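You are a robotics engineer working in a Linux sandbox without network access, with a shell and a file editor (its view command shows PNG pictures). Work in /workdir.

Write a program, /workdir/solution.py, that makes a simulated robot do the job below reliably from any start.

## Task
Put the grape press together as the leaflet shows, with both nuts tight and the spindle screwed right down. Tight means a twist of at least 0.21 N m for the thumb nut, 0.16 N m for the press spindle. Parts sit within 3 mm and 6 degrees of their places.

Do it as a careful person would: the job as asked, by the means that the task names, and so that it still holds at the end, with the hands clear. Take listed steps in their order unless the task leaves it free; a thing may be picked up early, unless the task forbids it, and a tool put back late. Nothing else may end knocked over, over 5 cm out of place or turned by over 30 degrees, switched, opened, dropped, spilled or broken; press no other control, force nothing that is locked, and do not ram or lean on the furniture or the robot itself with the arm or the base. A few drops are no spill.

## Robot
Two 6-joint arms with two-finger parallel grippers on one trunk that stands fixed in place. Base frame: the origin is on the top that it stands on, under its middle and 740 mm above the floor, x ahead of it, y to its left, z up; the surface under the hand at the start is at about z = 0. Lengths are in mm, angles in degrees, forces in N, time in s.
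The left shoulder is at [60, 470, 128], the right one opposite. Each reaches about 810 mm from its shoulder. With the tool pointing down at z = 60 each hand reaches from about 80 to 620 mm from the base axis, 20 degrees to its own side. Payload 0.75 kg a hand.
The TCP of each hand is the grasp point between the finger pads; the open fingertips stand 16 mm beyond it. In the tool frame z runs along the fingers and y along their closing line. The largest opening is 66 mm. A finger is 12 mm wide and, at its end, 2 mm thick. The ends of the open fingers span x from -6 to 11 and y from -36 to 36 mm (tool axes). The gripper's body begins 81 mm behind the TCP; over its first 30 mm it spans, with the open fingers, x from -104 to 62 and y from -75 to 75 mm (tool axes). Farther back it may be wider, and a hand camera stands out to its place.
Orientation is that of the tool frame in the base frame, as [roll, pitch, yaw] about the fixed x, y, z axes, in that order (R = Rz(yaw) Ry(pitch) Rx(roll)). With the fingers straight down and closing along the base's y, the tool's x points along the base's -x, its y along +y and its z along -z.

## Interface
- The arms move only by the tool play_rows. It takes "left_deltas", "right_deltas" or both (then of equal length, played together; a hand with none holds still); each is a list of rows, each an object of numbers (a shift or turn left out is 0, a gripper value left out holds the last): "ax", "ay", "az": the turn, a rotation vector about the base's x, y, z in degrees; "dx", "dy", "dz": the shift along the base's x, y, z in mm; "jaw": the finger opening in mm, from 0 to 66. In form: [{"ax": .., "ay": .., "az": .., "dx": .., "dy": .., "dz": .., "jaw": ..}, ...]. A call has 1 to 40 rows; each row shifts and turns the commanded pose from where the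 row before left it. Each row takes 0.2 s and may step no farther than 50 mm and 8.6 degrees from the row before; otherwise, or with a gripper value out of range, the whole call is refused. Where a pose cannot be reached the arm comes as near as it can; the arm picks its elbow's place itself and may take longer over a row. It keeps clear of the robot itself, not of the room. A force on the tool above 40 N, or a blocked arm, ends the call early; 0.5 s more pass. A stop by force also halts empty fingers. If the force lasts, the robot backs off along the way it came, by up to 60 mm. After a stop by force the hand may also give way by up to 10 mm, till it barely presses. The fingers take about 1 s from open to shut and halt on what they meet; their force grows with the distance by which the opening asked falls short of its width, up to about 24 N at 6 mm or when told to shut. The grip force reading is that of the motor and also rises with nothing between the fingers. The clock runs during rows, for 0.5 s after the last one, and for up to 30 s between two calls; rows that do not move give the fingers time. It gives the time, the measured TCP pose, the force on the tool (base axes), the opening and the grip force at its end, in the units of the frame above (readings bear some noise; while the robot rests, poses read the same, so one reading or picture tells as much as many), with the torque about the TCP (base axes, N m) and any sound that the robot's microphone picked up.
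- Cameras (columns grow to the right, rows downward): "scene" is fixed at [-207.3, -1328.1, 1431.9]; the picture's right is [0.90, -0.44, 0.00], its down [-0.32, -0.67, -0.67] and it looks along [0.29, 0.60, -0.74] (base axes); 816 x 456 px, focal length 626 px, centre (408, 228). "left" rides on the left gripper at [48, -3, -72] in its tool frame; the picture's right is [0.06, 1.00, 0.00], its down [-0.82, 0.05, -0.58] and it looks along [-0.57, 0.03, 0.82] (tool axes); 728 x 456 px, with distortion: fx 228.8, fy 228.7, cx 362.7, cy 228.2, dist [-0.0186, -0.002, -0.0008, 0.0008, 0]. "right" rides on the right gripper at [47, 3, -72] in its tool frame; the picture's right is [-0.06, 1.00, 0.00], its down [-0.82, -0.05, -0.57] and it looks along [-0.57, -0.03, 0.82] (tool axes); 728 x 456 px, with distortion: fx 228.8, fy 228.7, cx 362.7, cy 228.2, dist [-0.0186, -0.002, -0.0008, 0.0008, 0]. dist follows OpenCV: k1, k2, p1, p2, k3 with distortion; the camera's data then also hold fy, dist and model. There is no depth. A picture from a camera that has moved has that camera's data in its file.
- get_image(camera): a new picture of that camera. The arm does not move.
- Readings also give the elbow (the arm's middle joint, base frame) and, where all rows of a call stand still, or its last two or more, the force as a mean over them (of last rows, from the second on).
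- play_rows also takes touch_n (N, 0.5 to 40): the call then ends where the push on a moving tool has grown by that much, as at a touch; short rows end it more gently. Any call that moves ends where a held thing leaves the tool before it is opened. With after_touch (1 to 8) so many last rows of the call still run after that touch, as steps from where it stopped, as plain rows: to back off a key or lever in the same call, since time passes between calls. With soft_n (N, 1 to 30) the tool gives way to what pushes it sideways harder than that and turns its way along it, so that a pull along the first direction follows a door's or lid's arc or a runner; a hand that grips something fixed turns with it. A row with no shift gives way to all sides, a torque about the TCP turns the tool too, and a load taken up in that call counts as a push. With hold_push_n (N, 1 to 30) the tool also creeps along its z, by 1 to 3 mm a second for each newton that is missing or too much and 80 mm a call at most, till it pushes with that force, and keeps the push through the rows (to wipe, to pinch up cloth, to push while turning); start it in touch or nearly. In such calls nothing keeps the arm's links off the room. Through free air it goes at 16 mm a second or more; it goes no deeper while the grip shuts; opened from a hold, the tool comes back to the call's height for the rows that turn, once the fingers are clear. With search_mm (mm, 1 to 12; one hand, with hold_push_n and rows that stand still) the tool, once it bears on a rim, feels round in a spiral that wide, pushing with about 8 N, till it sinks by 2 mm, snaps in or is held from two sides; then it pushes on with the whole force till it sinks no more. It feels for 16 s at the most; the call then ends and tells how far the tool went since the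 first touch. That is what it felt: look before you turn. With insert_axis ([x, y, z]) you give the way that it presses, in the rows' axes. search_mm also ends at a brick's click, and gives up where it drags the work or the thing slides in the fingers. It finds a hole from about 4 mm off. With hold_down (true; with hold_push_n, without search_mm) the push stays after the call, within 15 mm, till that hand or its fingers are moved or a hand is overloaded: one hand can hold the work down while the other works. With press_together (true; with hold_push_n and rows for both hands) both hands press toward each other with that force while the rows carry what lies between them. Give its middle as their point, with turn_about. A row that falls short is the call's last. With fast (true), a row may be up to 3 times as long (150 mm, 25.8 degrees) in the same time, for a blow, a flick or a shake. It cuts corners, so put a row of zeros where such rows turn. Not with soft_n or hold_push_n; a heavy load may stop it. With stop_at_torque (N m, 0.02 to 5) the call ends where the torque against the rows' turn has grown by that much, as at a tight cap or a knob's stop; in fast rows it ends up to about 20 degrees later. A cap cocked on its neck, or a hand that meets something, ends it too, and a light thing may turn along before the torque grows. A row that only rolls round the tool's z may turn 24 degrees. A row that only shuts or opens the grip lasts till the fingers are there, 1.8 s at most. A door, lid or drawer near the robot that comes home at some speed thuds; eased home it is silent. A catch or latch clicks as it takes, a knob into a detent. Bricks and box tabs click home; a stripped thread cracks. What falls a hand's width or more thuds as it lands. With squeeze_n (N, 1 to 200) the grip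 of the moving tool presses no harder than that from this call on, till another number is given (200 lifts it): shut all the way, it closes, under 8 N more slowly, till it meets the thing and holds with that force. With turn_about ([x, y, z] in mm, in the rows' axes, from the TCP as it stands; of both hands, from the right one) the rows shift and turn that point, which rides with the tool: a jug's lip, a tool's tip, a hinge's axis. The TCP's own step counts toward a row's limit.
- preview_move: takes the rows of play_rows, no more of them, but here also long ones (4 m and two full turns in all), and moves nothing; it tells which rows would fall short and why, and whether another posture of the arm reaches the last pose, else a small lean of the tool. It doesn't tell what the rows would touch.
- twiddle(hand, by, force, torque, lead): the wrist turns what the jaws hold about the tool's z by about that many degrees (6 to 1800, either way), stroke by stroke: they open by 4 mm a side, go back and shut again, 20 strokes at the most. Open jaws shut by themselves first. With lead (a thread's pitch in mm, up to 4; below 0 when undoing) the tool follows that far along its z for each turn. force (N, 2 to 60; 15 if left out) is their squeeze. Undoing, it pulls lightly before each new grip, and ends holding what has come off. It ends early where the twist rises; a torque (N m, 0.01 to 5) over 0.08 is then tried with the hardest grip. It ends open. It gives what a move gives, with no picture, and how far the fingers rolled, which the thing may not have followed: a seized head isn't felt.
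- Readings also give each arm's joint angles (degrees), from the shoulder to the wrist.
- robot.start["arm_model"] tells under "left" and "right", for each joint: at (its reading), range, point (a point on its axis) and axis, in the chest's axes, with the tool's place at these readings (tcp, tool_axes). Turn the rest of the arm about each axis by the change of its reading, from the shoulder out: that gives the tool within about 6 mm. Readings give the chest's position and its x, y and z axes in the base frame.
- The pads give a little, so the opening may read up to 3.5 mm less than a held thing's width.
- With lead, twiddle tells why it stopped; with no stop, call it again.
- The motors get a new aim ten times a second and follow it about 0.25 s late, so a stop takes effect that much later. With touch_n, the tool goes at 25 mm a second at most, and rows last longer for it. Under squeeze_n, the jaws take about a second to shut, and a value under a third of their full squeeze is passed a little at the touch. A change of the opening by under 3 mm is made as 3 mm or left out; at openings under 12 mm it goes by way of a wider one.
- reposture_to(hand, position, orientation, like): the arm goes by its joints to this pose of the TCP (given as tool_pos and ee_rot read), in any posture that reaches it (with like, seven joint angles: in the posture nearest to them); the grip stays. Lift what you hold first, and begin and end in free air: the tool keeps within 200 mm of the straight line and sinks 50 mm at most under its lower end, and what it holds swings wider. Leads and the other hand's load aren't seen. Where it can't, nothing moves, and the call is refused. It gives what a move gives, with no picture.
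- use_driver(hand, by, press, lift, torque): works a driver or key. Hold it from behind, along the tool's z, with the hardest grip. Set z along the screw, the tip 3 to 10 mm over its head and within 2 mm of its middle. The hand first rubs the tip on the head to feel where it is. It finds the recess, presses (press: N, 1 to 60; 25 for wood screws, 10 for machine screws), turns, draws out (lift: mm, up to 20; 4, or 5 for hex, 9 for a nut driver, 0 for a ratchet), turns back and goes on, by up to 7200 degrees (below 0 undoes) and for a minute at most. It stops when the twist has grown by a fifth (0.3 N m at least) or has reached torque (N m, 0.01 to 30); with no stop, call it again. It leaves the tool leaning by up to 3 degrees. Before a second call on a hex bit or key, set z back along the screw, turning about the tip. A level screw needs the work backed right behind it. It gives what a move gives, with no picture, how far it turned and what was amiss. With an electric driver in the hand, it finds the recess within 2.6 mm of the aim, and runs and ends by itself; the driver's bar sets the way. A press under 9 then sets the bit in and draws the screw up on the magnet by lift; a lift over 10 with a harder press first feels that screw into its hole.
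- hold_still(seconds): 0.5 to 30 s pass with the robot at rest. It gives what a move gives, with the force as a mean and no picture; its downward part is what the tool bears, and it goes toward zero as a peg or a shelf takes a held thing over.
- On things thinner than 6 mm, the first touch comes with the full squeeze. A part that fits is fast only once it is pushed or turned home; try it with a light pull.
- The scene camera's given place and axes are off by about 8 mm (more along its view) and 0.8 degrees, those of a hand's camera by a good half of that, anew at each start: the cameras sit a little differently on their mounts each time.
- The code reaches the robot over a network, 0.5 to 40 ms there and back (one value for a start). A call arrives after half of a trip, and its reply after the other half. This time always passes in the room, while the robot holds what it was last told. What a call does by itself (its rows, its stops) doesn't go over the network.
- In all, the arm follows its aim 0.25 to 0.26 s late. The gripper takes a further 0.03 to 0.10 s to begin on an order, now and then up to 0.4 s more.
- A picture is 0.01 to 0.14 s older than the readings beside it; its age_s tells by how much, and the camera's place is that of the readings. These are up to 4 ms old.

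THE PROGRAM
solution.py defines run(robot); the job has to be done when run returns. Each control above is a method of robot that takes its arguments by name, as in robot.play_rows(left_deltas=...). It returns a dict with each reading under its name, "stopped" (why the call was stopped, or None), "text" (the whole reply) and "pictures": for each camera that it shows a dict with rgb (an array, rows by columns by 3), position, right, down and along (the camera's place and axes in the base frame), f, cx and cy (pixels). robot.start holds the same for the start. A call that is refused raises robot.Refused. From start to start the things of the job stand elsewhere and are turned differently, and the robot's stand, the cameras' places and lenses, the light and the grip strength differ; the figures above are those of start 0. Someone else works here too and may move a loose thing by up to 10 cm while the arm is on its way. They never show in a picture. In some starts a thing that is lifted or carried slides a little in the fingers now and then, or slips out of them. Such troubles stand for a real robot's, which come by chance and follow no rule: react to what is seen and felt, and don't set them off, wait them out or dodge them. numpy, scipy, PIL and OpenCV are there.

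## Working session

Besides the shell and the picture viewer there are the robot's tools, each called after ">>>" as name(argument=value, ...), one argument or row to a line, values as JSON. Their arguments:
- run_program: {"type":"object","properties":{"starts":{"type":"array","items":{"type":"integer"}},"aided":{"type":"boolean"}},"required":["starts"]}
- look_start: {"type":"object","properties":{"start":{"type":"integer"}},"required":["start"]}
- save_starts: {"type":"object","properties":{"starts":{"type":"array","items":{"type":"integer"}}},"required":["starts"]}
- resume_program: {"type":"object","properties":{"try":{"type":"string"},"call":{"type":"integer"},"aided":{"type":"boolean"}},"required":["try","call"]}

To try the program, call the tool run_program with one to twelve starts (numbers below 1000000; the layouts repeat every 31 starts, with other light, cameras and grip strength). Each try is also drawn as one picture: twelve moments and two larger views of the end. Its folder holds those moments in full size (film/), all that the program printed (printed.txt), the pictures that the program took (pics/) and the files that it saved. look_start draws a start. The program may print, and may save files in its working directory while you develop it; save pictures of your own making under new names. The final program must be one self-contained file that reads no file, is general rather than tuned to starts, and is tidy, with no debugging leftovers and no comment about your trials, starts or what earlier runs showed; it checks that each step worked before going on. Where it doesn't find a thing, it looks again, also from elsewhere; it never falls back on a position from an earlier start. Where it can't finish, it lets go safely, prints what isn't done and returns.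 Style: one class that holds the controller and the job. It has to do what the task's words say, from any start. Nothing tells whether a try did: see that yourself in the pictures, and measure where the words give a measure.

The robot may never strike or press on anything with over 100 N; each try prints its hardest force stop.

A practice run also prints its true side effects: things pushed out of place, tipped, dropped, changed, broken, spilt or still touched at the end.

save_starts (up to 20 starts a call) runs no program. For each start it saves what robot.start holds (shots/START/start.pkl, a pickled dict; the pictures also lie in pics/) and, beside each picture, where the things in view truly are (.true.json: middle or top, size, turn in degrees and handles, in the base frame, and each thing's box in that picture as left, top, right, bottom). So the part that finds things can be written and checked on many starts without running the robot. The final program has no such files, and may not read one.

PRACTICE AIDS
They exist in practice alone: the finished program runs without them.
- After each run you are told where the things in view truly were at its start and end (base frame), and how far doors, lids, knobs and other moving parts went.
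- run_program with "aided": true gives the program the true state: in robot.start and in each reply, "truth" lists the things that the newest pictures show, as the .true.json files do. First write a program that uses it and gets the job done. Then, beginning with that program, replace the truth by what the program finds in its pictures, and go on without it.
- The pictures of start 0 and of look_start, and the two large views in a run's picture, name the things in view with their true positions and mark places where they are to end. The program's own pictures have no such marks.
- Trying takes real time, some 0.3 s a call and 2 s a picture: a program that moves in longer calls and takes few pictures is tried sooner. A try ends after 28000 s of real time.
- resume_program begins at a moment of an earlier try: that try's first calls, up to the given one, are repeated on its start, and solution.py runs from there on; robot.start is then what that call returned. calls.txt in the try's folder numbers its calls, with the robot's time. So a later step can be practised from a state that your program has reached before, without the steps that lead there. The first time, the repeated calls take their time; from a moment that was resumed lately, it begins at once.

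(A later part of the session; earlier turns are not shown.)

```bash
cd /workdir/src; cat f_move.py g_look.py
```

```text
class Assembler:
    """Drives both arms, keeps track of the things on the table and does the job."""

    def __init__(self, robot):
        self.robot, self.random = robot, np.random.default_rng(1)
        self.things, self.pan, self.wanted, self.wall = [], None, list(STOCK), 590
        self.unknown = [box((100, 800), (-700, 700), (0, 195)), box((640, 900), (-450, 450), (0, 270))]   # yet to be seen
        self.arms = {side: Record(side=side, outward=np.sign(pose[1, 3]), calibration=np.zeros(21), lead=LEAD.copy(),
                                  aim=None, sure=False, held=None, grip=None, parked=False, watching=False, shots=[])
                     for side, pose in SHOULDER.items()}
        self.sense(robot.start)
        for arm in self.arms.values():
            picture = robot.start["pictures"][arm.side]
            camera = frame(picture["position"])
            camera[:3, :3] = Rotation.from_matrix(np.c_[picture["right"], picture["down"], picture["along"]]).as_matrix()
            arm.mount = inverse(links(arm.side, arm.joints)[2]) @ camera

    # ------------------------------------------------------------ moving

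    def sense(self, reply):
        for side, arm in self.arms.items():
            reading = frame(reply[f"{side}_tool_pos"])
            reading[:3, :3] = Rotation.from_euler("xyz", reply[f"{side}_ee_rot"], degrees=True).as_matrix()
            arm.joints, arm.gap, arm.torque = solve(side, reading), reply[f"{side}_finger_gap"], reply[f"{side}_ft_torque"]
        return reply

    def tool(self, arm, joints=None):
        return true_links(arm.side, arm.joints if joints is None else joints, arm.calibration)[2]

    def posture(self, arm, tool, give=0.0, point=PAD):
        """The joints that put the tool at this pose, or None. To reach it, it may lean by give about its point."""
        spot = carry(tool, point)
        outward = shift(*spot) @ about(2, heading(spot - SHOULDER[arm.side][:3, 3]))
        for lean in np.linspace(0, give, int(np.ceil(give / 2)) + 1):
            joints = solve(arm.side, shift(*-arm.calibration[12:15]) @ outward @ about(1, -lean) @ inverse(outward) @ tool)
            joints -= joint_errors(joints, arm.calibration)
            if joint_room(arm.side, joints) >= 0:
                return joints
        return None

    def reaching(self, arm, tool, give=0.0, point=PAD):
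        if (joints := self.posture(arm, tool, give, point)) is None:
            raise Setback("a place is out of reach")
        return joints

    def other(self, arm):
        return self.arms["left" if arm.side == "right" else "right"]

    def leads(self, arm, joints):
        heavy = arm.held is not None and arm.held.name not in ("stave", "thumb nut")
        return arm.lead + (LEAD_PER_MM + heavy * LOAD_PER_MM) * apart(links(arm.side, joints)[2], SHOULDER[arm.side])

    def idle_aim(self, arm, joints):
        """The aim that leaves the arm at rest at these joints."""
        return np.clip(joints + self.leads(arm, joints).mean(0), JOINT_LOW[arm.side] - 0.5, JOINT_HIGH[arm.side] + 0.5)

    def take_aim(self, arm):
        """Makes the commanded pose known again, by commanding the one that the arm is in. For free air only."""
        aim = self.idle_aim(arm, arm.joints)
        pose = links(arm.side, aim)[2]
        try:
            self.sense(self.robot.reposture_to(hand=arm.side, position=pose[:3, 3].tolist(), orientation=Rotation.from_matrix(
                pose[:3, :3]).as_euler("xyz", degrees=True).tolist()))
        except self.robot.Refused:
            arm.aim = aim if arm.aim is None else arm.aim
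        else:
            arm.aim, arm.sure = aim, True

    def send(self, arm, aims, jaw=None, **options):
        """Commands the jaw if it is given, then the joints to these aims, one a row; tells whether the rows ran to their end."""
        rows, command = [] if jaw is None else [{"jaw": float(jaw)}], links(arm.side, arm.aim)[2]
        for aim in aims:
            more, command = rows_between(command, links(arm.side, aim)[2])
            rows += more
        arm.aim = solve(arm.side, command)
        for first in range(0, len(rows), 40):
            reply = self.sense(self.robot.play_rows(**{f"{arm.side}_deltas": rows[first:first + 40]}, **options))
            if reply["stopped"] or "out of reach" in reply["text"]:
                arm.aim, arm.sure = arm.joints.copy(), False
                return False
        return True

    def play(self, arm, path, learn=False, rest=False, **options):
        """Takes the joints along a path. Each joint's aim leads it by its friction and by its sag.

        With learn the leads are bettered by how far the joints fall short; with rest the arm is kept from creeping on."""
        resting, aims, way = arm.joints.copy(), [arm.aim], np.zeros(6)
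        for joints in path:
            go, (back, on) = np.abs(joints - resting) > SMALLEST_TURN, self.leads(arm, joints)
            way[go], resting[go] = np.sign(joints - resting)[go], joints[go]
            aims.append(np.where(go, joints + np.where(way > 0, on, back), aims[-1]))
        ran = self.send(arm, aims[1:] + rest * [aims[-1], aims[-1], self.idle_aim(arm, resting)], **options)
        if ran and learn:
            lesson = np.array([way < 0, way > 0]) * np.clip(resting - arm.joints, -1, 1)
            arm.lead = LEAD + np.clip(0.9 * (arm.lead - LEAD) + 0.45 * lesson, -1.5, 1.5)
        return ran

    def relax(self, arm):
        """Stops pressing on what the hand touches."""
        self.send(arm, [self.idle_aim(arm, arm.joints)])

    def paced(self, arm, start, goal, step):
        """The shares of a way, one for each row, at so many mm a row, with a gentle start and end."""
        tools = links(arm.side, np.linspace(start, goal, 9))[2]
        moves = twist(inverse(tools[:-1]) @ tools[1:])
        count = int(np.ceil(max(length(moves[:, :3]).sum() / step, length(moves[:, 3:]).sum() / 7, 1)))
        if count < 3:
            return np.linspace(0, 1, count + 1)[1:]
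        return np.r_[np.linspace(0.5 / count, 1 - 0.5 / count, count), 1 - 0.12 / count, 1]

    def glide(self, arm, goal, step=12.0, rest=False):
        """Moves the tool in a straight line to these joints."""
        ends = links(arm.side, [arm.joints, goal])[2]
        return self.play(arm, [solve(arm.side, between(*ends, share)) for share in self.paced(arm, arm.joints, goal, step)], rest=rest)

    def spare_wrist(self, arm, joints, point, slack):
        """The joints, but with wrist joints left alone that are within slack, since they move in jerks.

        The first three joints make up for it at the tool's point."""
        spared = np.where((np.abs(joints - arm.joints) < slack) & (np.arange(6) > 2), arm.joints, joints)
        for _ in range(3):
            spots = carry(self.tool(arm, spared + 0.01 * np.eye(4, 6, -1)), point)
            spared[:3] += np.linalg.solve((spots[1:] - spots[0]).T / 0.01, carry(self.tool(arm, joints), point) - spots[0])
        return spared if joint_room(arm.side, spared) > -0.6 else joints

    def settle(self, arm, joints, tolerance=1.5, point=PAD):
        for _ in range(4):
            goal = self.spare_wrist(arm, joints, point, 1.0)
            if (goal[3:] == arm.joints[3:]).all() and length(
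                    carry(self.tool(arm, goal), point) - carry(self.tool(arm), point)) < tolerance:
                break
            self.play(arm, [goal], learn=True)

    def set_jaw(self, arm, opening, **options):
        if abs(opening - arm.gap) > 2:
            self.sense(self.robot.play_rows(**{f"{arm.side}_deltas": [{"jaw": float(opening)}]}, **options))

    # ------------------------------------------------------------ keeping clear

    def solids(self, without=()):
        things = [thing for thing in self.things if not thing.lost or thing.name in ("pan", "rack")]
        return [solid for thing in things if all(thing is not other for other in without) for solid in placed(thing.pose, thing.shape.solids)]

    def obstacles(self, arm, without=()):
        """All but the table that the arm has to keep clear of."""
        return self.solids([*without, arm.held]) + ROBOT + self.unknown + [box((-400, 1200), (self.wall, 1000), (0, 1200))]

    def other_arm(self, arm):
        other = self.other(arm)
        elbow, _, tool = true_links(other.side, other.joints, other.calibration)
        return [box((-40, 340), (-40, 40), (-40, 40), elbow)] + placed(tool, hand_solids(other.gap))

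    def clearance(self, arm, joints, solids):
        elbow, _, tool = true_links(arm.side, joints, arm.calibration)
        balls = hand_balls(round(arm.gap))
        if arm.held:
            balls = np.vstack([balls, skin(placed(arm.grip, arm.held.shape.solids))])
        return np.minimum(room(tool, balls, solids), room(elbow, FOREARM_BALLS, solids))

    def route(self, arm, goal):
        """Postures through which the arm gets to these joints with room to spare, or None."""
        solids, start = self.obstacles(arm) + self.other_arm(arm), arm.joints
        ends = self.tool(arm, np.array([start, goal]))[:, :3, 3]
        spare = self.clearance(arm, np.array([start, goal]), solids) - 1.5
        checked = {}

        def free(a, b, margin):
            if (key := (a.tobytes(), b.tobytes(), margin)) not in checked:
                path = np.linspace(a, b, len(self.paced(arm, a, b, 14)) * 3 // 2 + 2)
                away = length(self.tool(arm, path)[:, None, :3, 3] - ends)
                needed = np.minimum((spare + margin / 120 * away).min(1), margin)
                checked[key] = all((self.clearance(arm, path[k::4], solids) >= needed[k::4]).all() for k in (2, 0, 1, 3)
                                   if k < len(path))
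            return checked[key]

        def raised(joints, angle):
            return np.clip(joints + angle * np.array([0, -1, 0, 0, 0.5, 0]), JOINT_LOW[arm.side], JOINT_HIGH[arm.side])

        def ways_up(joints):
            yield []
            for angle in (6, 12, 20, 30, 42):
                yield [raised(joints, angle)]
                if (above := self.posture(arm, shift(z=7 * angle) @ self.tool(arm, joints), 2 * angle)) is not None:
                    yield [above]

        ways = sorted(product(enumerate(ways_up(start)), enumerate(ways_up(goal))), key=lambda way: way[0][0] + way[1][0])
        plain = [up + down for (_, up), (_, down) in ways]
        odd = [[raised(joints + self.random.normal(size=6) * (6, 6, 12, 0, 10, 15), self.random.uniform(0, 35))
                for joints in (start, goal)] for _ in range(150)]
        for detours, margin in product((plain, odd), (24, 12)):
            for vias in detours:
                stops = [start, *vias, goal]
                legs = list(zip(stops, stops[1:]))
                if all(free(a, b, margin) for a, b in legs[::2] + legs[1::2]):
                    return stops
        return None

    def travel(self, arm, goal):
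        """Goes through free air to these joints, after the other arm has made way."""
        if not (self.other(arm).parked or self.other(arm).watching or arm.watching):
            self.park(self.other(arm))
        if not arm.sure:
            self.take_aim(arm)
        stops = self.route(arm, goal)
        if stops is None:
            raise Setback("no free way for the arm")
        arm.parked = False
        path = [a + share * (b - a) for a, b in zip(stops, stops[1:]) for share in self.paced(arm, a, b, 32)]
        if not self.play(arm, path, learn=True):
            raise Setback("the arm was stopped on its way")

    def park(self, arm):
        arm.parked = True
        try:
            self.travel(arm, self.posture(arm, shift(290, 420 * arm.outward, 300) @ pointing(-15 * arm.outward)))
        except Setback:
            arm.parked = False
            raise
        arm.parked = True

    # ------------------------------------------------------------ seeing

    def snap(self, arm):
        picture = self.robot.get_image(camera=arm.side)["pictures"][arm.side]
        return Record(arm=arm, picture=picture, joints=arm.joints, gap=arm.gap)

    def view(self, shot):
        arm, tool = shot.arm, self.tool(shot.arm, shot.joints)
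        return make_view(shot.picture, tool @ arm.mount @ frame(arm.calibration[15:18], arm.calibration[18:]), tool, shot.gap)

    def vantage(self, arm, target, distance, swing=0, lean=0, roll=0):
        """Joints from which the camera sees the target, as near to the asked side, lean and roll as can be."""
        facing = heading(np.subtract(target[:2], SHOULDER[arm.side][:2, 3])) + swing
        solids = self.obstacles(arm)
        trials = product((0, 10, -10, 20, -20, 32, -32, 44), (0, 45, -45, 90, -90), (0, 40, 80, 130))
        for more, turn, back in sorted(trials, key=lambda trial: np.abs(trial) @ (1, 0.2, 0.3)):
            joints = self.posture(arm, camera_on(target, distance + back, pointing(facing + turn, lean + more) @ about(2, roll)))
            if joints is not None and self.clearance(arm, joints, solids) > 25:
                return joints
        raise Setback("no place to look from")

    def look_at(self, arm, target, distance, **stance):
        self.travel(arm, self.vantage(arm, np.array(target, float), distance, **stance))
        if not arm.held:
            self.set_jaw(arm, WIDE)
        return self.snap(arm)

    def survey(self, arm, y):
        """Pictures of a strip of the table on this arm's side."""
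        shots = []
        for x in (90, 260, 430, 590):
            with suppress(Setback):
                swing = -heading((x - 60, arm.outward * (y - 470)))
                shots.append(self.look_at(arm, (x, arm.outward * y, 0), 400, swing=swing, lean=(x - 260) / 20))
        return shots

    def calibrate(self, shots):
        """Works out how the arms and their cameras are truly bent, from the fingertips and from views of the pan."""
        mounts, sightings, pan = {side: arm.mount for side, arm in self.arms.items()}, [], None

        def update():
            nonlocal pan
            calibrations, pan = calibrated(mounts, sightings)
            for side, arm in self.arms.items():
                arm.calibration = calibrations[side]

        def learn(shot, known):
            view = self.view(shot)
            guesses = [pan] if known else likely_places(view, PAN, 3 if pan is None else 1)
            if pan is not None:
                guesses = [shift(*guess[:3, 3]) @ level(shift(*-pan[:3, 3]) @ pan) for guess in guesses]
            result = max((best_fit(view, PAN, guess, LOOSE, 20) for guess in guesses), key=merit, default=NO_FIT)
            if result.match < 0.55 or result.share < 0.45:
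                return False
            sightings.append((shot.arm.side, shot.joints, *sighting(view, result)))
            update()
            return True

        for arm in self.arms.values():
            best = NO_FIT
            for shot in (shot for shot in shots if shot.arm is arm and best.match < 0.85):
                view = self.view(shot)
                view.free[:] = True
                result = best_fit(view, finger_shape(shot.gap), self.tool(arm, shot.joints), (6, 6, 6, 0.3, 0.3, 0.3), 60, enough=0.9)
                if result.match > best.match:
                    best, seen = result, sighting(view, result)
            if best.match > 0.5:
                sightings.append((arm.side, None, *seen))
        of_fingers, useful = len(sightings), []
        for arm in self.arms.values():
            good = []
            for swing, lean, roll, distance in PAN_VIEWS:
                with suppress(Setback):
                    middle = (340, -30) if pan is None else pan[:2, 3]
                    shot = self.look_at(arm, (*middle, RING_TOP), distance, swing=swing, lean=lean, roll=roll)
                    good += [shot] * learn(shot, len(good) > 2)
                if len(good) == 8:
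                    break
            if len(good) < 4:
                raise Setback("the pan was not found")
            useful += good
        if turn := right_way_round(map(self.view, useful), pan):
            pan = pan @ about(2, turn)
            sightings[of_fingers:] = [(shot.arm.side, shot.joints, *sighting(view, best_fit(view, PAN, pan, LOOSE, 6)))
                                      for shot in useful for view in [self.view(shot)]]
            update()
        self.pan = self.add("pan", PAN, pan)

    def add(self, name, own, pose, base=None):
        self.things.append(Record(name=name, shape=own, pose=pose, base=base, firm=base is not None, rest=np.eye(4),
                                  lost=False, tried=[]))
        return self.things[-1]

    def relocate(self, thing, pose):
        """Moves a thing in the mind, with all that stands on it."""
        change = pose @ inverse(thing.pose)
        for member in self.things:
            if member is thing or member.base is thing:
                member.pose = change @ member.pose

    def behold(self, view, thing, doubt=3.0, tries=4, others=()):
        """Fits a thing that stands on the table, with all that is firm on it; gives the fit, or None if it is not seen."""
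        members = [member for member in self.things if member is thing or member.base is thing and member.firm]
        own = joined([(member.shape, thing.rest @ inverse(thing.pose) @ member.pose) for member in members])
        ground = self.grounded(thing) @ inverse(thing.rest)
        tipping = 5.0 if thing.shape is SPINDLE or ground[2, 3] > 1 else max(0.7, doubt / 8)
        result = best_fit(view, own, ground, (doubt, doubt, max(2.5, doubt / 2), tipping, tipping, doubt / 2), tries,
                          self.solids(members) + list(others))
        plain = thing.shape is SPINDLE or thing is self.pan and result.share > 0.25   # steel and fitted parts show little edge
        if result.match < (0.43 if plain else 0.52) or result.share < (0.05 if thing is self.pan else 0.12):
            return None
        result.pose = result.pose @ thing.rest
        return result

    def observe(self, view, thing, doubt=3.0, tries=4):
        if result := self.behold(view, thing, doubt, tries):
            self.relocate(thing, result.pose)
        return result

    def stand_by(self, arm, place):
        """Has the other hand's camera watch a place, and what it is on, from the side."""
        watcher, spot = self.other(arm), carry(seat_of(place), (0, 0, place.depth))
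        middle = spot + (carry(place.base.pose, (0, 0, 70)) - spot) / 3
        facing, solids = heading(spot - SHOULDER[watcher.side][:3, 3]), self.obstacles(watcher) + self.other_arm(watcher)
        points = spot + 30 * np.array(list(product((-1, 1), repeat=3)))
        stances = []
        for swing, lean, distance in product(range(-75, 76, 15), (35, 45, 55, 65), (250, 290, 330)):
            tool = camera_on(middle, distance, pointing(facing + swing, lean))
            joints = self.posture(watcher, tool)
            if joints is not None and self.clearance(watcher, joints, solids) > 29:
                blind = hidden(carry(tool, (48, 0, -72)), points, self.other_arm(watcher)).mean()
                stances.append((100 * blind + abs(swing) / 6 + abs(lean - 55) / 3 + distance / 8, joints))
        watcher.watching = True
        for _, joints in sorted(stances, key=lambda stance: stance[0])[:4]:
            with suppress(Setback):
                return self.travel(watcher, joints)
        watcher.watching = False

    def candidates(self, shots, own, others, tries=3):
        results = [best_fit(view, own, guess, (15, 15, 3, 1, 1, 10), tries, others, enough=0.72 if tries < 10 else 0.9)
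                   for view in map(self.view, shots) for guess in likely_places(view, own, 3, others)]
        chosen = []
        for result in sorted(results, key=merit, reverse=True):
            if merit(result) > 0.25 and all(apart(result.pose, other.pose) > 20 for other in chosen):
                chosen.append(result)
        return chosen

    def nearest_arm(self, pose):
        return self.arms["left" if pose[1, 3] > 0 else "right"]

    def surveys(self, arm):
        """Sets of pictures of the whole table, strip by strip, from this arm's side on."""
        for side, y in product((arm, self.other(arm)), (330, 140, 520)):
            yield self.survey(side, y)

    def confirm(self, own, guess, others):
        """Looks closely at a shape that seems to be on the table; gives its pose if it is there."""
        distance = 240 + 0.6 * np.ptp(own.edges[:, :3], axis=0).max()
        with suppress(Setback):
            view = self.view(self.look_at(self.nearest_arm(guess), carry(guess, (0, 0, own.patch[1])), distance))
            guesses = [guess] + [place for place in likely_places(view, own, 3, others) if apart(place, guess) < 60]
            result = max((best_fit(view, own, place, (10, 10, 3, 2, 2, 10), 5, others) for place in guesses), key=merit)
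            enough = 0.6 if own is not LYING_SPINDLE else 0.38 if len(guesses) > 1 else 0.52   # steel shows little edge
            if merit(result) > enough and abs(result.pose[2, 3]) < 9 and fits_in(own, result.pose, others):
                return result.pose
        return None

    def find(self, arm, looks, outlooks, without=()):
        """Finds one of these shapes on the table, by sets of pictures and most likely on this arm's side; gives it and its pose."""
        others = self.solids(without)
        for shots in outlooks:
            found = [(merit(result) + 0.1 * (self.nearest_arm(result.pose) is arm), own, result.pose)
                     for own in looks for result in self.candidates(shots, own, others)]
            for _, own, guess in sorted(found, key=lambda item: -item[0])[:3]:
                if (pose := self.confirm(own, guess, others)) is not None:
                    return own, pose
        return None, None

    def find_stray(self, thing, shots):
        """Finds a thing that fell and does not lie flat on the table; gives its shape and its pose."""
        views, near = list(map(self.view, shots)), [other for other in self.things if not other.lost and apart(other.pose, thing.pose) < 330]
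        for view in views:
            for other in (other for other in near if other.base is None):
                self.observe(view, other)
            view.distances = edge_distances(view, joined([(other.shape, other.pose) for other in near or [self.pan]]))
        found, others = [], self.solids()
        holes = self.vacant(thing, self.slots() + self.pockets()) if thing.shape is STAVE else []
        guesses = [seat for seat in map(seat_of, holes) if apart(seat, thing.pose) < 50]
        for guess in guesses + climb(views, thing.shape, fallen(thing.shape, thing.pose, others, self.random), self.random):
            results = sorted((best_fit(view, thing.shape, guess, (3, 3, 3, 4, 4, 4), 5, others) for view in views), key=merit)
            if results[-1] is not NO_FIT and self.vacant(thing, [target(None, results[-1].pose, 0)], -4):
                found.append((sum(map(merit, results[-2:])), results[-1].pose))
        score, pose = max(found, key=lambda item: item[0], default=(0, None))
        return (thing.shape, pose) if score > 1.0 else (None, None)
```

```bash
cd /workdir/src; cat h_handle.py
```

```text
    # ------------------------------------------------------------ planning a grasp

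    def headroom(self, thing, pose, depth):
        """How far a thing has to be over this pose to be well clear of all around it."""
        rises = np.arange(depth + 22, depth + 130, 8.0)
        free = room(np.array([shift(z=rise) @ pose for rise in rises]), skin(thing.shape.solids), self.solids([thing])) > 14
        return rises[free.argmax()] if free.any() else rises[-1]

    def effort(self, arm, tool, width, depth, rise, solids):
        """How awkward it is to have the tool here, to draw it back and to lift it; infinite if it cannot be done."""
        poses = [tool, shift(z=depth + 8) @ tool, tool @ shift(z=-30), shift(z=rise) @ tool]
        postures = []
        for pose, give in zip(poses, (0, 0, 4, (rise - depth) / 7)):
            postures.append(self.posture(arm, pose, give))
            if postures[-1] is None:
                return np.inf
        balls, postures = hand_balls(width + 8), np.array(postures)
        poses = np.array(poses + [tool @ shift(z=-15), shift(z=rise / 2) @ tool])
        space = min(room(poses, balls, solids, table=False).min(), room(tool, balls[balls[:, 2] < -20], []),
                    room(links(arm.side, postures)[0], FOREARM_BALLS, solids).min() - 8)
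        if space < 1.5 or room(tool, balls, []) < 0:
            return np.inf
        strain = max(0, 14 - joint_room(arm.side, postures[:2]).min()) / 6 + abs(postures[0, 3]) / 60 + abs(postures[0, 5]) / 200
        return strain + max(0, 58 - postures[0, 2]) / 25 + max(0, 10 - space) / 2.5

    def efforts(self, thing, places, keys=None, crowd=()):
        """For each arm and grasp, or for those given: the least effort of having the thing at one of the places,
        with its turn and that place. The crowd are solids that are only thought to be there."""
        table, turns = {}, symmetries(thing.shape)
        for place, arm in product(places, self.arms.values()):
            pose = seat_of(place)
            numbers = [number for number, hold in enumerate(thing.shape.grasps)
                       if (keys is None or (arm.side, number) in keys) and (place.base is None or hold.cost < MAKESHIFT)]
            if not numbers or apart(pose, SHOULDER[arm.side]) > 860:
                continue
            rise = self.headroom(thing, pose, place.depth)
            solids = [solid for solid in [*self.obstacles(arm, [thing]), *crowd] if gaps(pose[None, :3, 3], [solid], 400)[0] < 400]
            for number, turn in product(numbers, turns):
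                hold = thing.shape.grasps[number]
                cost = self.effort(arm, pose @ turn @ hold.pose, hold.width, place.depth, rise, solids) + hold.cost / 2
                if cost < table.get((arm.side, number), [np.inf])[0]:
                    table[arm.side, number] = cost, turn, place
        return table

    def pair(self, thing, picks, places):
        """The easiest way to take the thing to a place with one grasp, or None. Grasps that were tried on it count less."""
        costs = {key: picks[key][0] + places[key][0] + 2 * thing.tried.count(key) for key in picks if key in places}
        if not costs:
            return None
        key = min(costs, key=costs.get)
        hold, first, (placing, final, place) = thing.shape.grasps[key[1]], picks[key][1], places[key]
        return Record(arm=self.arms[key[0]], key=key, thing=thing, turn=first @ inverse(final), hold=final @ hold.pose,
                      width=hold.width, place=place, cost=costs[key], placing=placing, picks=picks)

    def grounded(self, thing):
        """The thing's pose, but right on the table if that is where it lies."""
        ground = thing.pose @ inverse(thing.rest)
        return level(ground) @ thing.rest if thing.base is None and abs(ground[2, 3]) < 9 and tilt(ground) < 6 else thing.pose

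    def sunk(self, thing):
        """How deep a loose thing may stand in another."""
        return 0 if abs((self.grounded(thing) @ inverse(thing.rest))[2, 3]) < 1 else 22

    def picks(self, thing):
        return self.efforts(thing, [target(None, self.grounded(thing), self.sunk(thing))])

    def slots(self):
        return [target(rack, slot, 19.5) for rack in self.named("rack") for slot in SLOTS]

    def pockets(self):
        return [target(self.pan, seat, RING_TOP - FLOOR) for seat in POCKETS]

    def vacant(self, thing, places, margin=1):
        """Those of the places that nothing else of the thing's kind is in the way of."""
        others = self.solids([other for other in self.things if other is thing or other.shape is not thing.shape])
        return [place for place in places if room(seat_of(place), skin(thing.shape.solids), others, table=False) > margin]

    def resting_places(self, thing, sides):
        """Places where the thing can be put down for a while in reach of these arms, the best first."""
        slots = self.vacant(thing, self.slots()) if thing.shape is STAVE else []
        slots.sort(key=lambda slot: apart(seat_of(slot), thing.pose))
        if slots and len(sides) == 1:
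            return slots
        yaws = np.arange(0, 360 if thing.shape is SPINDLE else thing.shape.period or 1, 30)
        spots = [(x, y) for x, y in product(range(130, 540, 20), range(-450, 451, 20))
                 if all(220 < length(np.subtract((x, y), SHOULDER[side][:2, 3])) < 740 for side in sides)]
        poses = np.array([shift(x, y) @ about(2, yaw) @ rest_of(thing.shape) for (x, y), yaw in product(spots, yaws)])
        space = room(poses, skin(thing.shape.solids)[::5], self.solids([thing]) + ROBOT, table=False)
        reach = np.max([np.abs(length(poses[:, :2, 3] - SHOULDER[side][:2, 3]) - 420) for side in sides], axis=0)
        order = np.argsort(reach / 6 - np.minimum(space, 60) + self.random.uniform(0, 30, len(poses)))
        return slots + [target(None, pose, 0) for pose in poses[order[space[order] > 14][:120]]]

    def stopover(self, thing, picks, places):
        """A plan that sets the thing down where a second grasp can take it on to its place, or else where it lies freer."""
        plans, spare = [], []
        for stop in self.resting_places(thing, {side for side, _ in [*picks, *places]}) if picks and places else ():
            if first := self.pair(thing, picks, self.efforts(thing, [stop], picks)):
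                second = self.pair(thing, self.efforts(thing, [stop], places), places)
                first.cost += second.cost if second else 20
                (plans if second else spare).append(first)
            if len(plans) == 4:
                break
        return min(plans or spare[:1], key=lambda plan: plan.cost, default=None)

    def plan(self, thing, options):
        """How to take the thing to one of these places, or to a stopover if that is much easier; None if there is no way."""
        picks, places = self.picks(thing), self.efforts(thing, options)
        direct = self.pair(thing, picks, places)
        if direct and direct.cost < 8:
            return direct
        detour = self.stopover(thing, picks, places)
        return detour if not direct or detour and detour.cost < direct.cost - 1 else direct

    # ------------------------------------------------------------ taking hold and letting go

    def inspect(self, arm, thing, tool):
        """Looks at a thing from just behind where the tool is or will be; tells whether the thing is there."""
        spot, turn, solids = carry(tool, PAD), shift(*-tool[:3, 3]) @ tool, self.obstacles(arm)
        for distance in np.arange(140, 260, 20) + 0.25 * np.ptp(thing.shape.edges[:, :3], axis=0).max():
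            joints = self.posture(arm, camera_on(spot, distance, turn), 14)
            if joints is not None and self.clearance(arm, joints, solids) > 14:
                break
        else:
            joints = self.vantage(arm, spot, 220)
        self.travel(arm, joints)
        view = self.view(self.snap(arm))
        if thing.base is None:
            return self.observe(view, thing, 8, 10)
        if not self.observe(view, thing.base, 3 if thing.base is self.pan else 8, 8) and thing.base is not self.pan:
            return False
        return self.behold_member(view, thing, thing.pose)

    def behold_member(self, view, thing, seat):
        """Fits a thing that stands in or on another, and may not be right down; tells whether it is seen."""
        results = [(best_fit(view, thing.shape, shift(z=rise) @ seat, (1, 1, 1 + rise / 7, 2, 2, 2), 4, self.solids([thing])), rise)
                   for rise in ((0,) if thing.firm else (0, 6, 13))]
        result, _ = max(results, key=lambda item: item[0].match - 0.06 * (item[1] > 0))
        if result.match > 0.42:
            thing.pose = result.pose
        return result.match > 0.42

    def backed_off(self, arm, tool, thing):
        """The joints with the tool drawn back along itself till the fingers are clear of the thing."""
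        poses = np.array([tool @ shift(z=-back) for back in range(20, 70, 6)])
        free = room(poses, hand_balls(round(arm.gap)), placed(thing.pose, thing.shape.solids), table=False) > 11
        for pose in poses[free.argmax() if free.any() else -1::-1]:
            if (joints := self.posture(arm, pose, 10)) is not None:
                return joints
        raise Setback("the hand cannot draw back")

    def approach(self, arm, thing, hold, width):
        """Brings the open fingers to just short of the thing."""
        tool, solids = thing.pose @ hold, self.obstacles(arm, [thing])
        self.set_jaw(arm, next((width + more for more in (18, 14, 11) if room(tool, hand_balls(width + more), solids, table=False) > 4
                                and room(self.grounded(thing) @ hold, hand_balls(width + more), []) > 0.5), width + 8))
        before = self.backed_off(arm, tool, thing)
        self.travel(arm, before)
        self.settle(arm, before, 2.0)

    def last_look(self, arm, thing):
        """Tells whether the thing is still before the fingers, and betters its pose."""
        result = best_fit(self.view(self.snap(arm)), thing.shape, thing.pose, (1.5, 1.5, 1, 0.7, 0.7, 1.5), 6, self.solids([thing]),
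                          enough=0.55)
        if there := result.match > 0.42:
            thing.pose = result.pose
        return there

    def reach_round(self, arm, thing, hold):
        """Puts the open fingers round the thing; gives the joints that they came from."""
        tool, before = thing.pose @ hold, arm.joints
        goal = self.reaching(arm, tool, 3)
        self.glide(arm, goal, 8)
        self.settle(arm, goal, 1.3)
        if length(carry(self.tool(arm), PAD) - carry(tool, PAD)) > 4.5:
            self.glide(arm, before)
            self.search(thing)
            raise Setback(f"the fingers did not get round the {thing.name}")
        return before

    def holds(self, arm):
        return arm.width - 5.5 < arm.gap < arm.width + 4

    def pick(self, plan):
        arm, thing = plan.arm, plan.thing
        thing.tried.append(plan.key)
        thing.rest, thing.pose = thing.rest @ plan.turn, (expected := thing.pose @ plan.turn)
        for _ in range(2):
            if not self.inspect(arm, thing, thing.pose @ plan.hold):
                self.search(thing)
            if apart(thing.pose, expected) > 15 or length(twist(inverse(expected) @ thing.pose)[3:]) > 12:
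                raise Setback(f"the {thing.name} has moved")
            self.approach(arm, thing, plan.hold, plan.width)
            if self.last_look(arm, thing):
                break
        before = self.reach_round(arm, thing, plan.hold)
        off = twist(shift(*-PAD) @ inverse(self.tool(arm)) @ thing.pose @ plan.hold @ shift(*PAD))
        arm.width = plan.width
        self.relax(arm)
        self.set_jaw(arm, 0)
        if not self.holds(arm):
            self.set_jaw(arm, min(plan.width + 10, WIDE))
            self.glide(arm, before)
            self.search(thing)
            raise Setback(f"the grip on the {thing.name} failed")
        rise = self.headroom(thing, thing.pose, self.sunk(thing))
        off *= (1, 0, 1, thing.shape is SPINDLE, 1, 0)
        arm.grip = arm.first_grip = shift(*PAD) @ frame(off[:3], off[3:]) @ shift(*-PAD) @ inverse(plan.hold)
        arm.held, thing.base = thing, None
        start = self.tool(arm) @ arm.grip
        if not self.glide(arm, self.carrying(arm, start, rise, rise / 4), 9):
            raise Setback(f"the {thing.name} did not come free")

    def release(self, arm):
        thing = arm.held
        thing.pose = self.tool(arm) @ arm.grip
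        self.relax(arm)
        self.set_jaw(arm, arm.width + 8)
        arm.held = None
        self.glide(arm, self.backed_off(arm, self.tool(arm), thing), 8)

    # ------------------------------------------------------------ putting a part in its place

    def carrying(self, arm, pose, height, give=3.0):
        """The joints that have the held thing so high over this pose."""
        joints = self.posture(arm, shift(z=height) @ pose @ inverse(arm.grip), give, arm.grip[:3, 3])
        if joints is None:
            raise Setback(f"the place for the {arm.held.name} is out of reach")
        return joints

    def in_hand(self, arm, view):
        """Fits the held thing in the hand's own picture."""
        tool, thing = self.tool(arm), arm.held
        spread = np.array((2, 0.8, 1.5, 5 if thing.name in ("spindle", "hoop") else 1.5, 3, 1.5))
        pivot, others = inverse(arm.first_grip) @ shift(*PAD), self.solids([thing])
        result = best_fit(view, thing.shape, tool @ arm.first_grip, spread, 4, others, pivot)
        if result.match < 0.62:
            slid = best_fit(view, thing.shape, tool @ arm.grip, spread * (3, 1, 4, 2, 3, 1), 25, others, pivot)
            if slid.match > result.match + 0.1:
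                result, arm.first_grip = slid, inverse(tool) @ slid.pose
        if result.match < 0.35:
            result = Record(pose=tool @ arm.grip, frame=tool @ arm.grip @ pivot, doubt=np.diag(np.square(2 * spread)))
        return result

    def sight(self, arm, base):
        """Sees how the held thing sits in the fingers and where its base is; tells whether the base was seen."""
        if not self.holds(arm):
            raise Setback(f"the {arm.held.name} slipped out of the fingers")
        view, thing, watcher = self.view(self.snap(arm)), arm.held, self.other(arm)
        part = self.in_hand(arm, view)
        thing.pose = part.pose
        own = base and (self.observe(view, base) or self.observe(view, base, 10, 20))
        if base and watcher.watching:
            view, hand = self.view(self.snap(watcher)), self.other_arm(watcher)
            if again := self.behold(view, base, 12, 12, hand):
                own = own or Record(pose=base.pose, frame=base.pose, doubt=np.diag(np.square((6, 6, 4, 1, 1, 1))))
                change = again.pose @ inverse(base.pose)
                seen = best_fit(view, thing.shape, change @ thing.pose, (8, 8, 8, 3, 3, 3), 20,
                                placed(change, self.solids([thing]) + hand))
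                if seen.match > 0.5:
                    thing.pose, pose = fused(part, own, seen, again, view.eye)
                    self.relocate(base, pose)
        arm.grip = inverse(self.tool(arm)) @ thing.pose
        return base is None or own is not None

    def dip_per_mm(self, arm):
        return np.degrees(1 / apart(self.tool(arm) @ arm.grip, SHOULDER[arm.side]))

    def line_up(self, arm, joints):
        """Gets the held thing a few mm over where these joints have it, so that the shoulder alone can dip it there.

        Gives the joints at the end of that dip."""
        tip = arm.grip[:3, 3]
        for attempt in range(12):
            goal = self.spare_wrist(arm, joints, tip, 1.0 if attempt < 3 else 2.5)
            dipped, hover = arm.joints.copy(), goal.copy()
            dipped[1], height = goal[1], (goal[1] - arm.joints[1]) / self.dip_per_mm(arm)
            miss = apart(self.tool(arm, dipped) @ arm.grip, self.tool(arm, goal) @ arm.grip)
            if (goal[3:] == arm.joints[3:]).all() and miss < 0.45 + 0.04 * attempt and 1 < height < 14:
                break
            hover[1] = arm.joints[1] if 3 < height < 12 else goal[1] - 7 * self.dip_per_mm(arm)
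            self.play(arm, [hover], learn=True)
        return goal

    def dip(self, arm, angle):
        """Turns the shoulder alone."""
        goal = arm.joints.copy()
        goal[1] = angle
        return self.play(arm, np.linspace(arm.joints, goal, 5)[1:])

    def height_over(self, arm, place):
        return (self.tool(arm) @ arm.grip)[2, 3] - seat_of(place)[2, 3]

    def enter(self, arm, place):
        """Lines the held thing up over its seat by sight and dips it, again and again, until it goes in."""
        for attempt in range(14):
            stray = self.random.normal(size=2) * np.clip(0.3 * (attempt - 1), 0, 1.5)
            if attempt == 2 and not self.other(arm).watching:
                self.stand_by(arm, place)
            for _ in range(3):
                before = self.tool(arm)
                self.sight(arm, place.base)
                goal = self.line_up(arm, self.carrying(arm, shift(*stray) @ seat_of(place), place.depth))
                change = twist(inverse(before @ arm.grip) @ self.tool(arm) @ arm.grip)
                if length(change[:2]) < 4 and length(change[3:]) < 2:
                    break
            for push in (7, 12):
                self.dip(arm, goal[1] + push * self.dip_per_mm(arm))
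                if self.height_over(arm, place) < place.depth - 4.5:
                    if self.press_home(arm, place):
                        return
                    self.glide(arm, self.carrying(arm, seat_of(place), place.depth + 9, 5), 9)
                    break
            else:
                self.dip(arm, goal[1] - 7 * self.dip_per_mm(arm))
        raise Setback(f"the {arm.held.name} does not go in")

    def press_home(self, arm, place):
        """Takes the held thing down to its seat; tells whether it got there, as far as the joints can tell."""
        for push in (3, 9):
            start = self.tool(arm) @ arm.grip
            goal = self.carrying(arm, shift(*start[:2, 3] - seat_of(place)[:2, 3]) @ seat_of(place), -push, 6)
            self.glide(arm, self.spare_wrist(arm, goal, arm.grip[:3, 3], 1.2), 5)
            if (height := self.height_over(arm, place)) < 1.5 or height > 25:
                break
        return height < max(7, place.depth / 3)

    def hover(self, arm, place):
        """Carries the held thing to just over its place."""
        rise = self.headroom(arm.held, seat_of(place), place.depth)
        give = (rise - place.depth) / 5 + 3
        self.travel(arm, self.carrying(arm, seat_of(place), rise, give))
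        if not self.sight(arm, place.base):
            self.stand_by(arm, place)
            if not self.sight(arm, place.base):
                place.base.lost = True
                raise Setback(f"the {place.base.name} is not where it was")
        if rise > place.depth + 30:
            self.settle(arm, self.carrying(arm, seat_of(place), rise, give), 2.0, arm.grip[:3, 3])
        self.glide(arm, self.carrying(arm, seat_of(place), place.depth + 9, 5), 9)

    def put(self, arm, place):
        thing = arm.held
        self.hover(arm, place)
        if place.depth:
            self.enter(arm, place)
        else:
            self.press_home(arm, place)
        self.release(arm)
        self.other(arm).watching = False
        thing.base, thing.firm, thing.pose = place.base, False, seat_of(place)
        thing.rest = rest_of(thing.shape) if place.base is None else np.eye(4)
```

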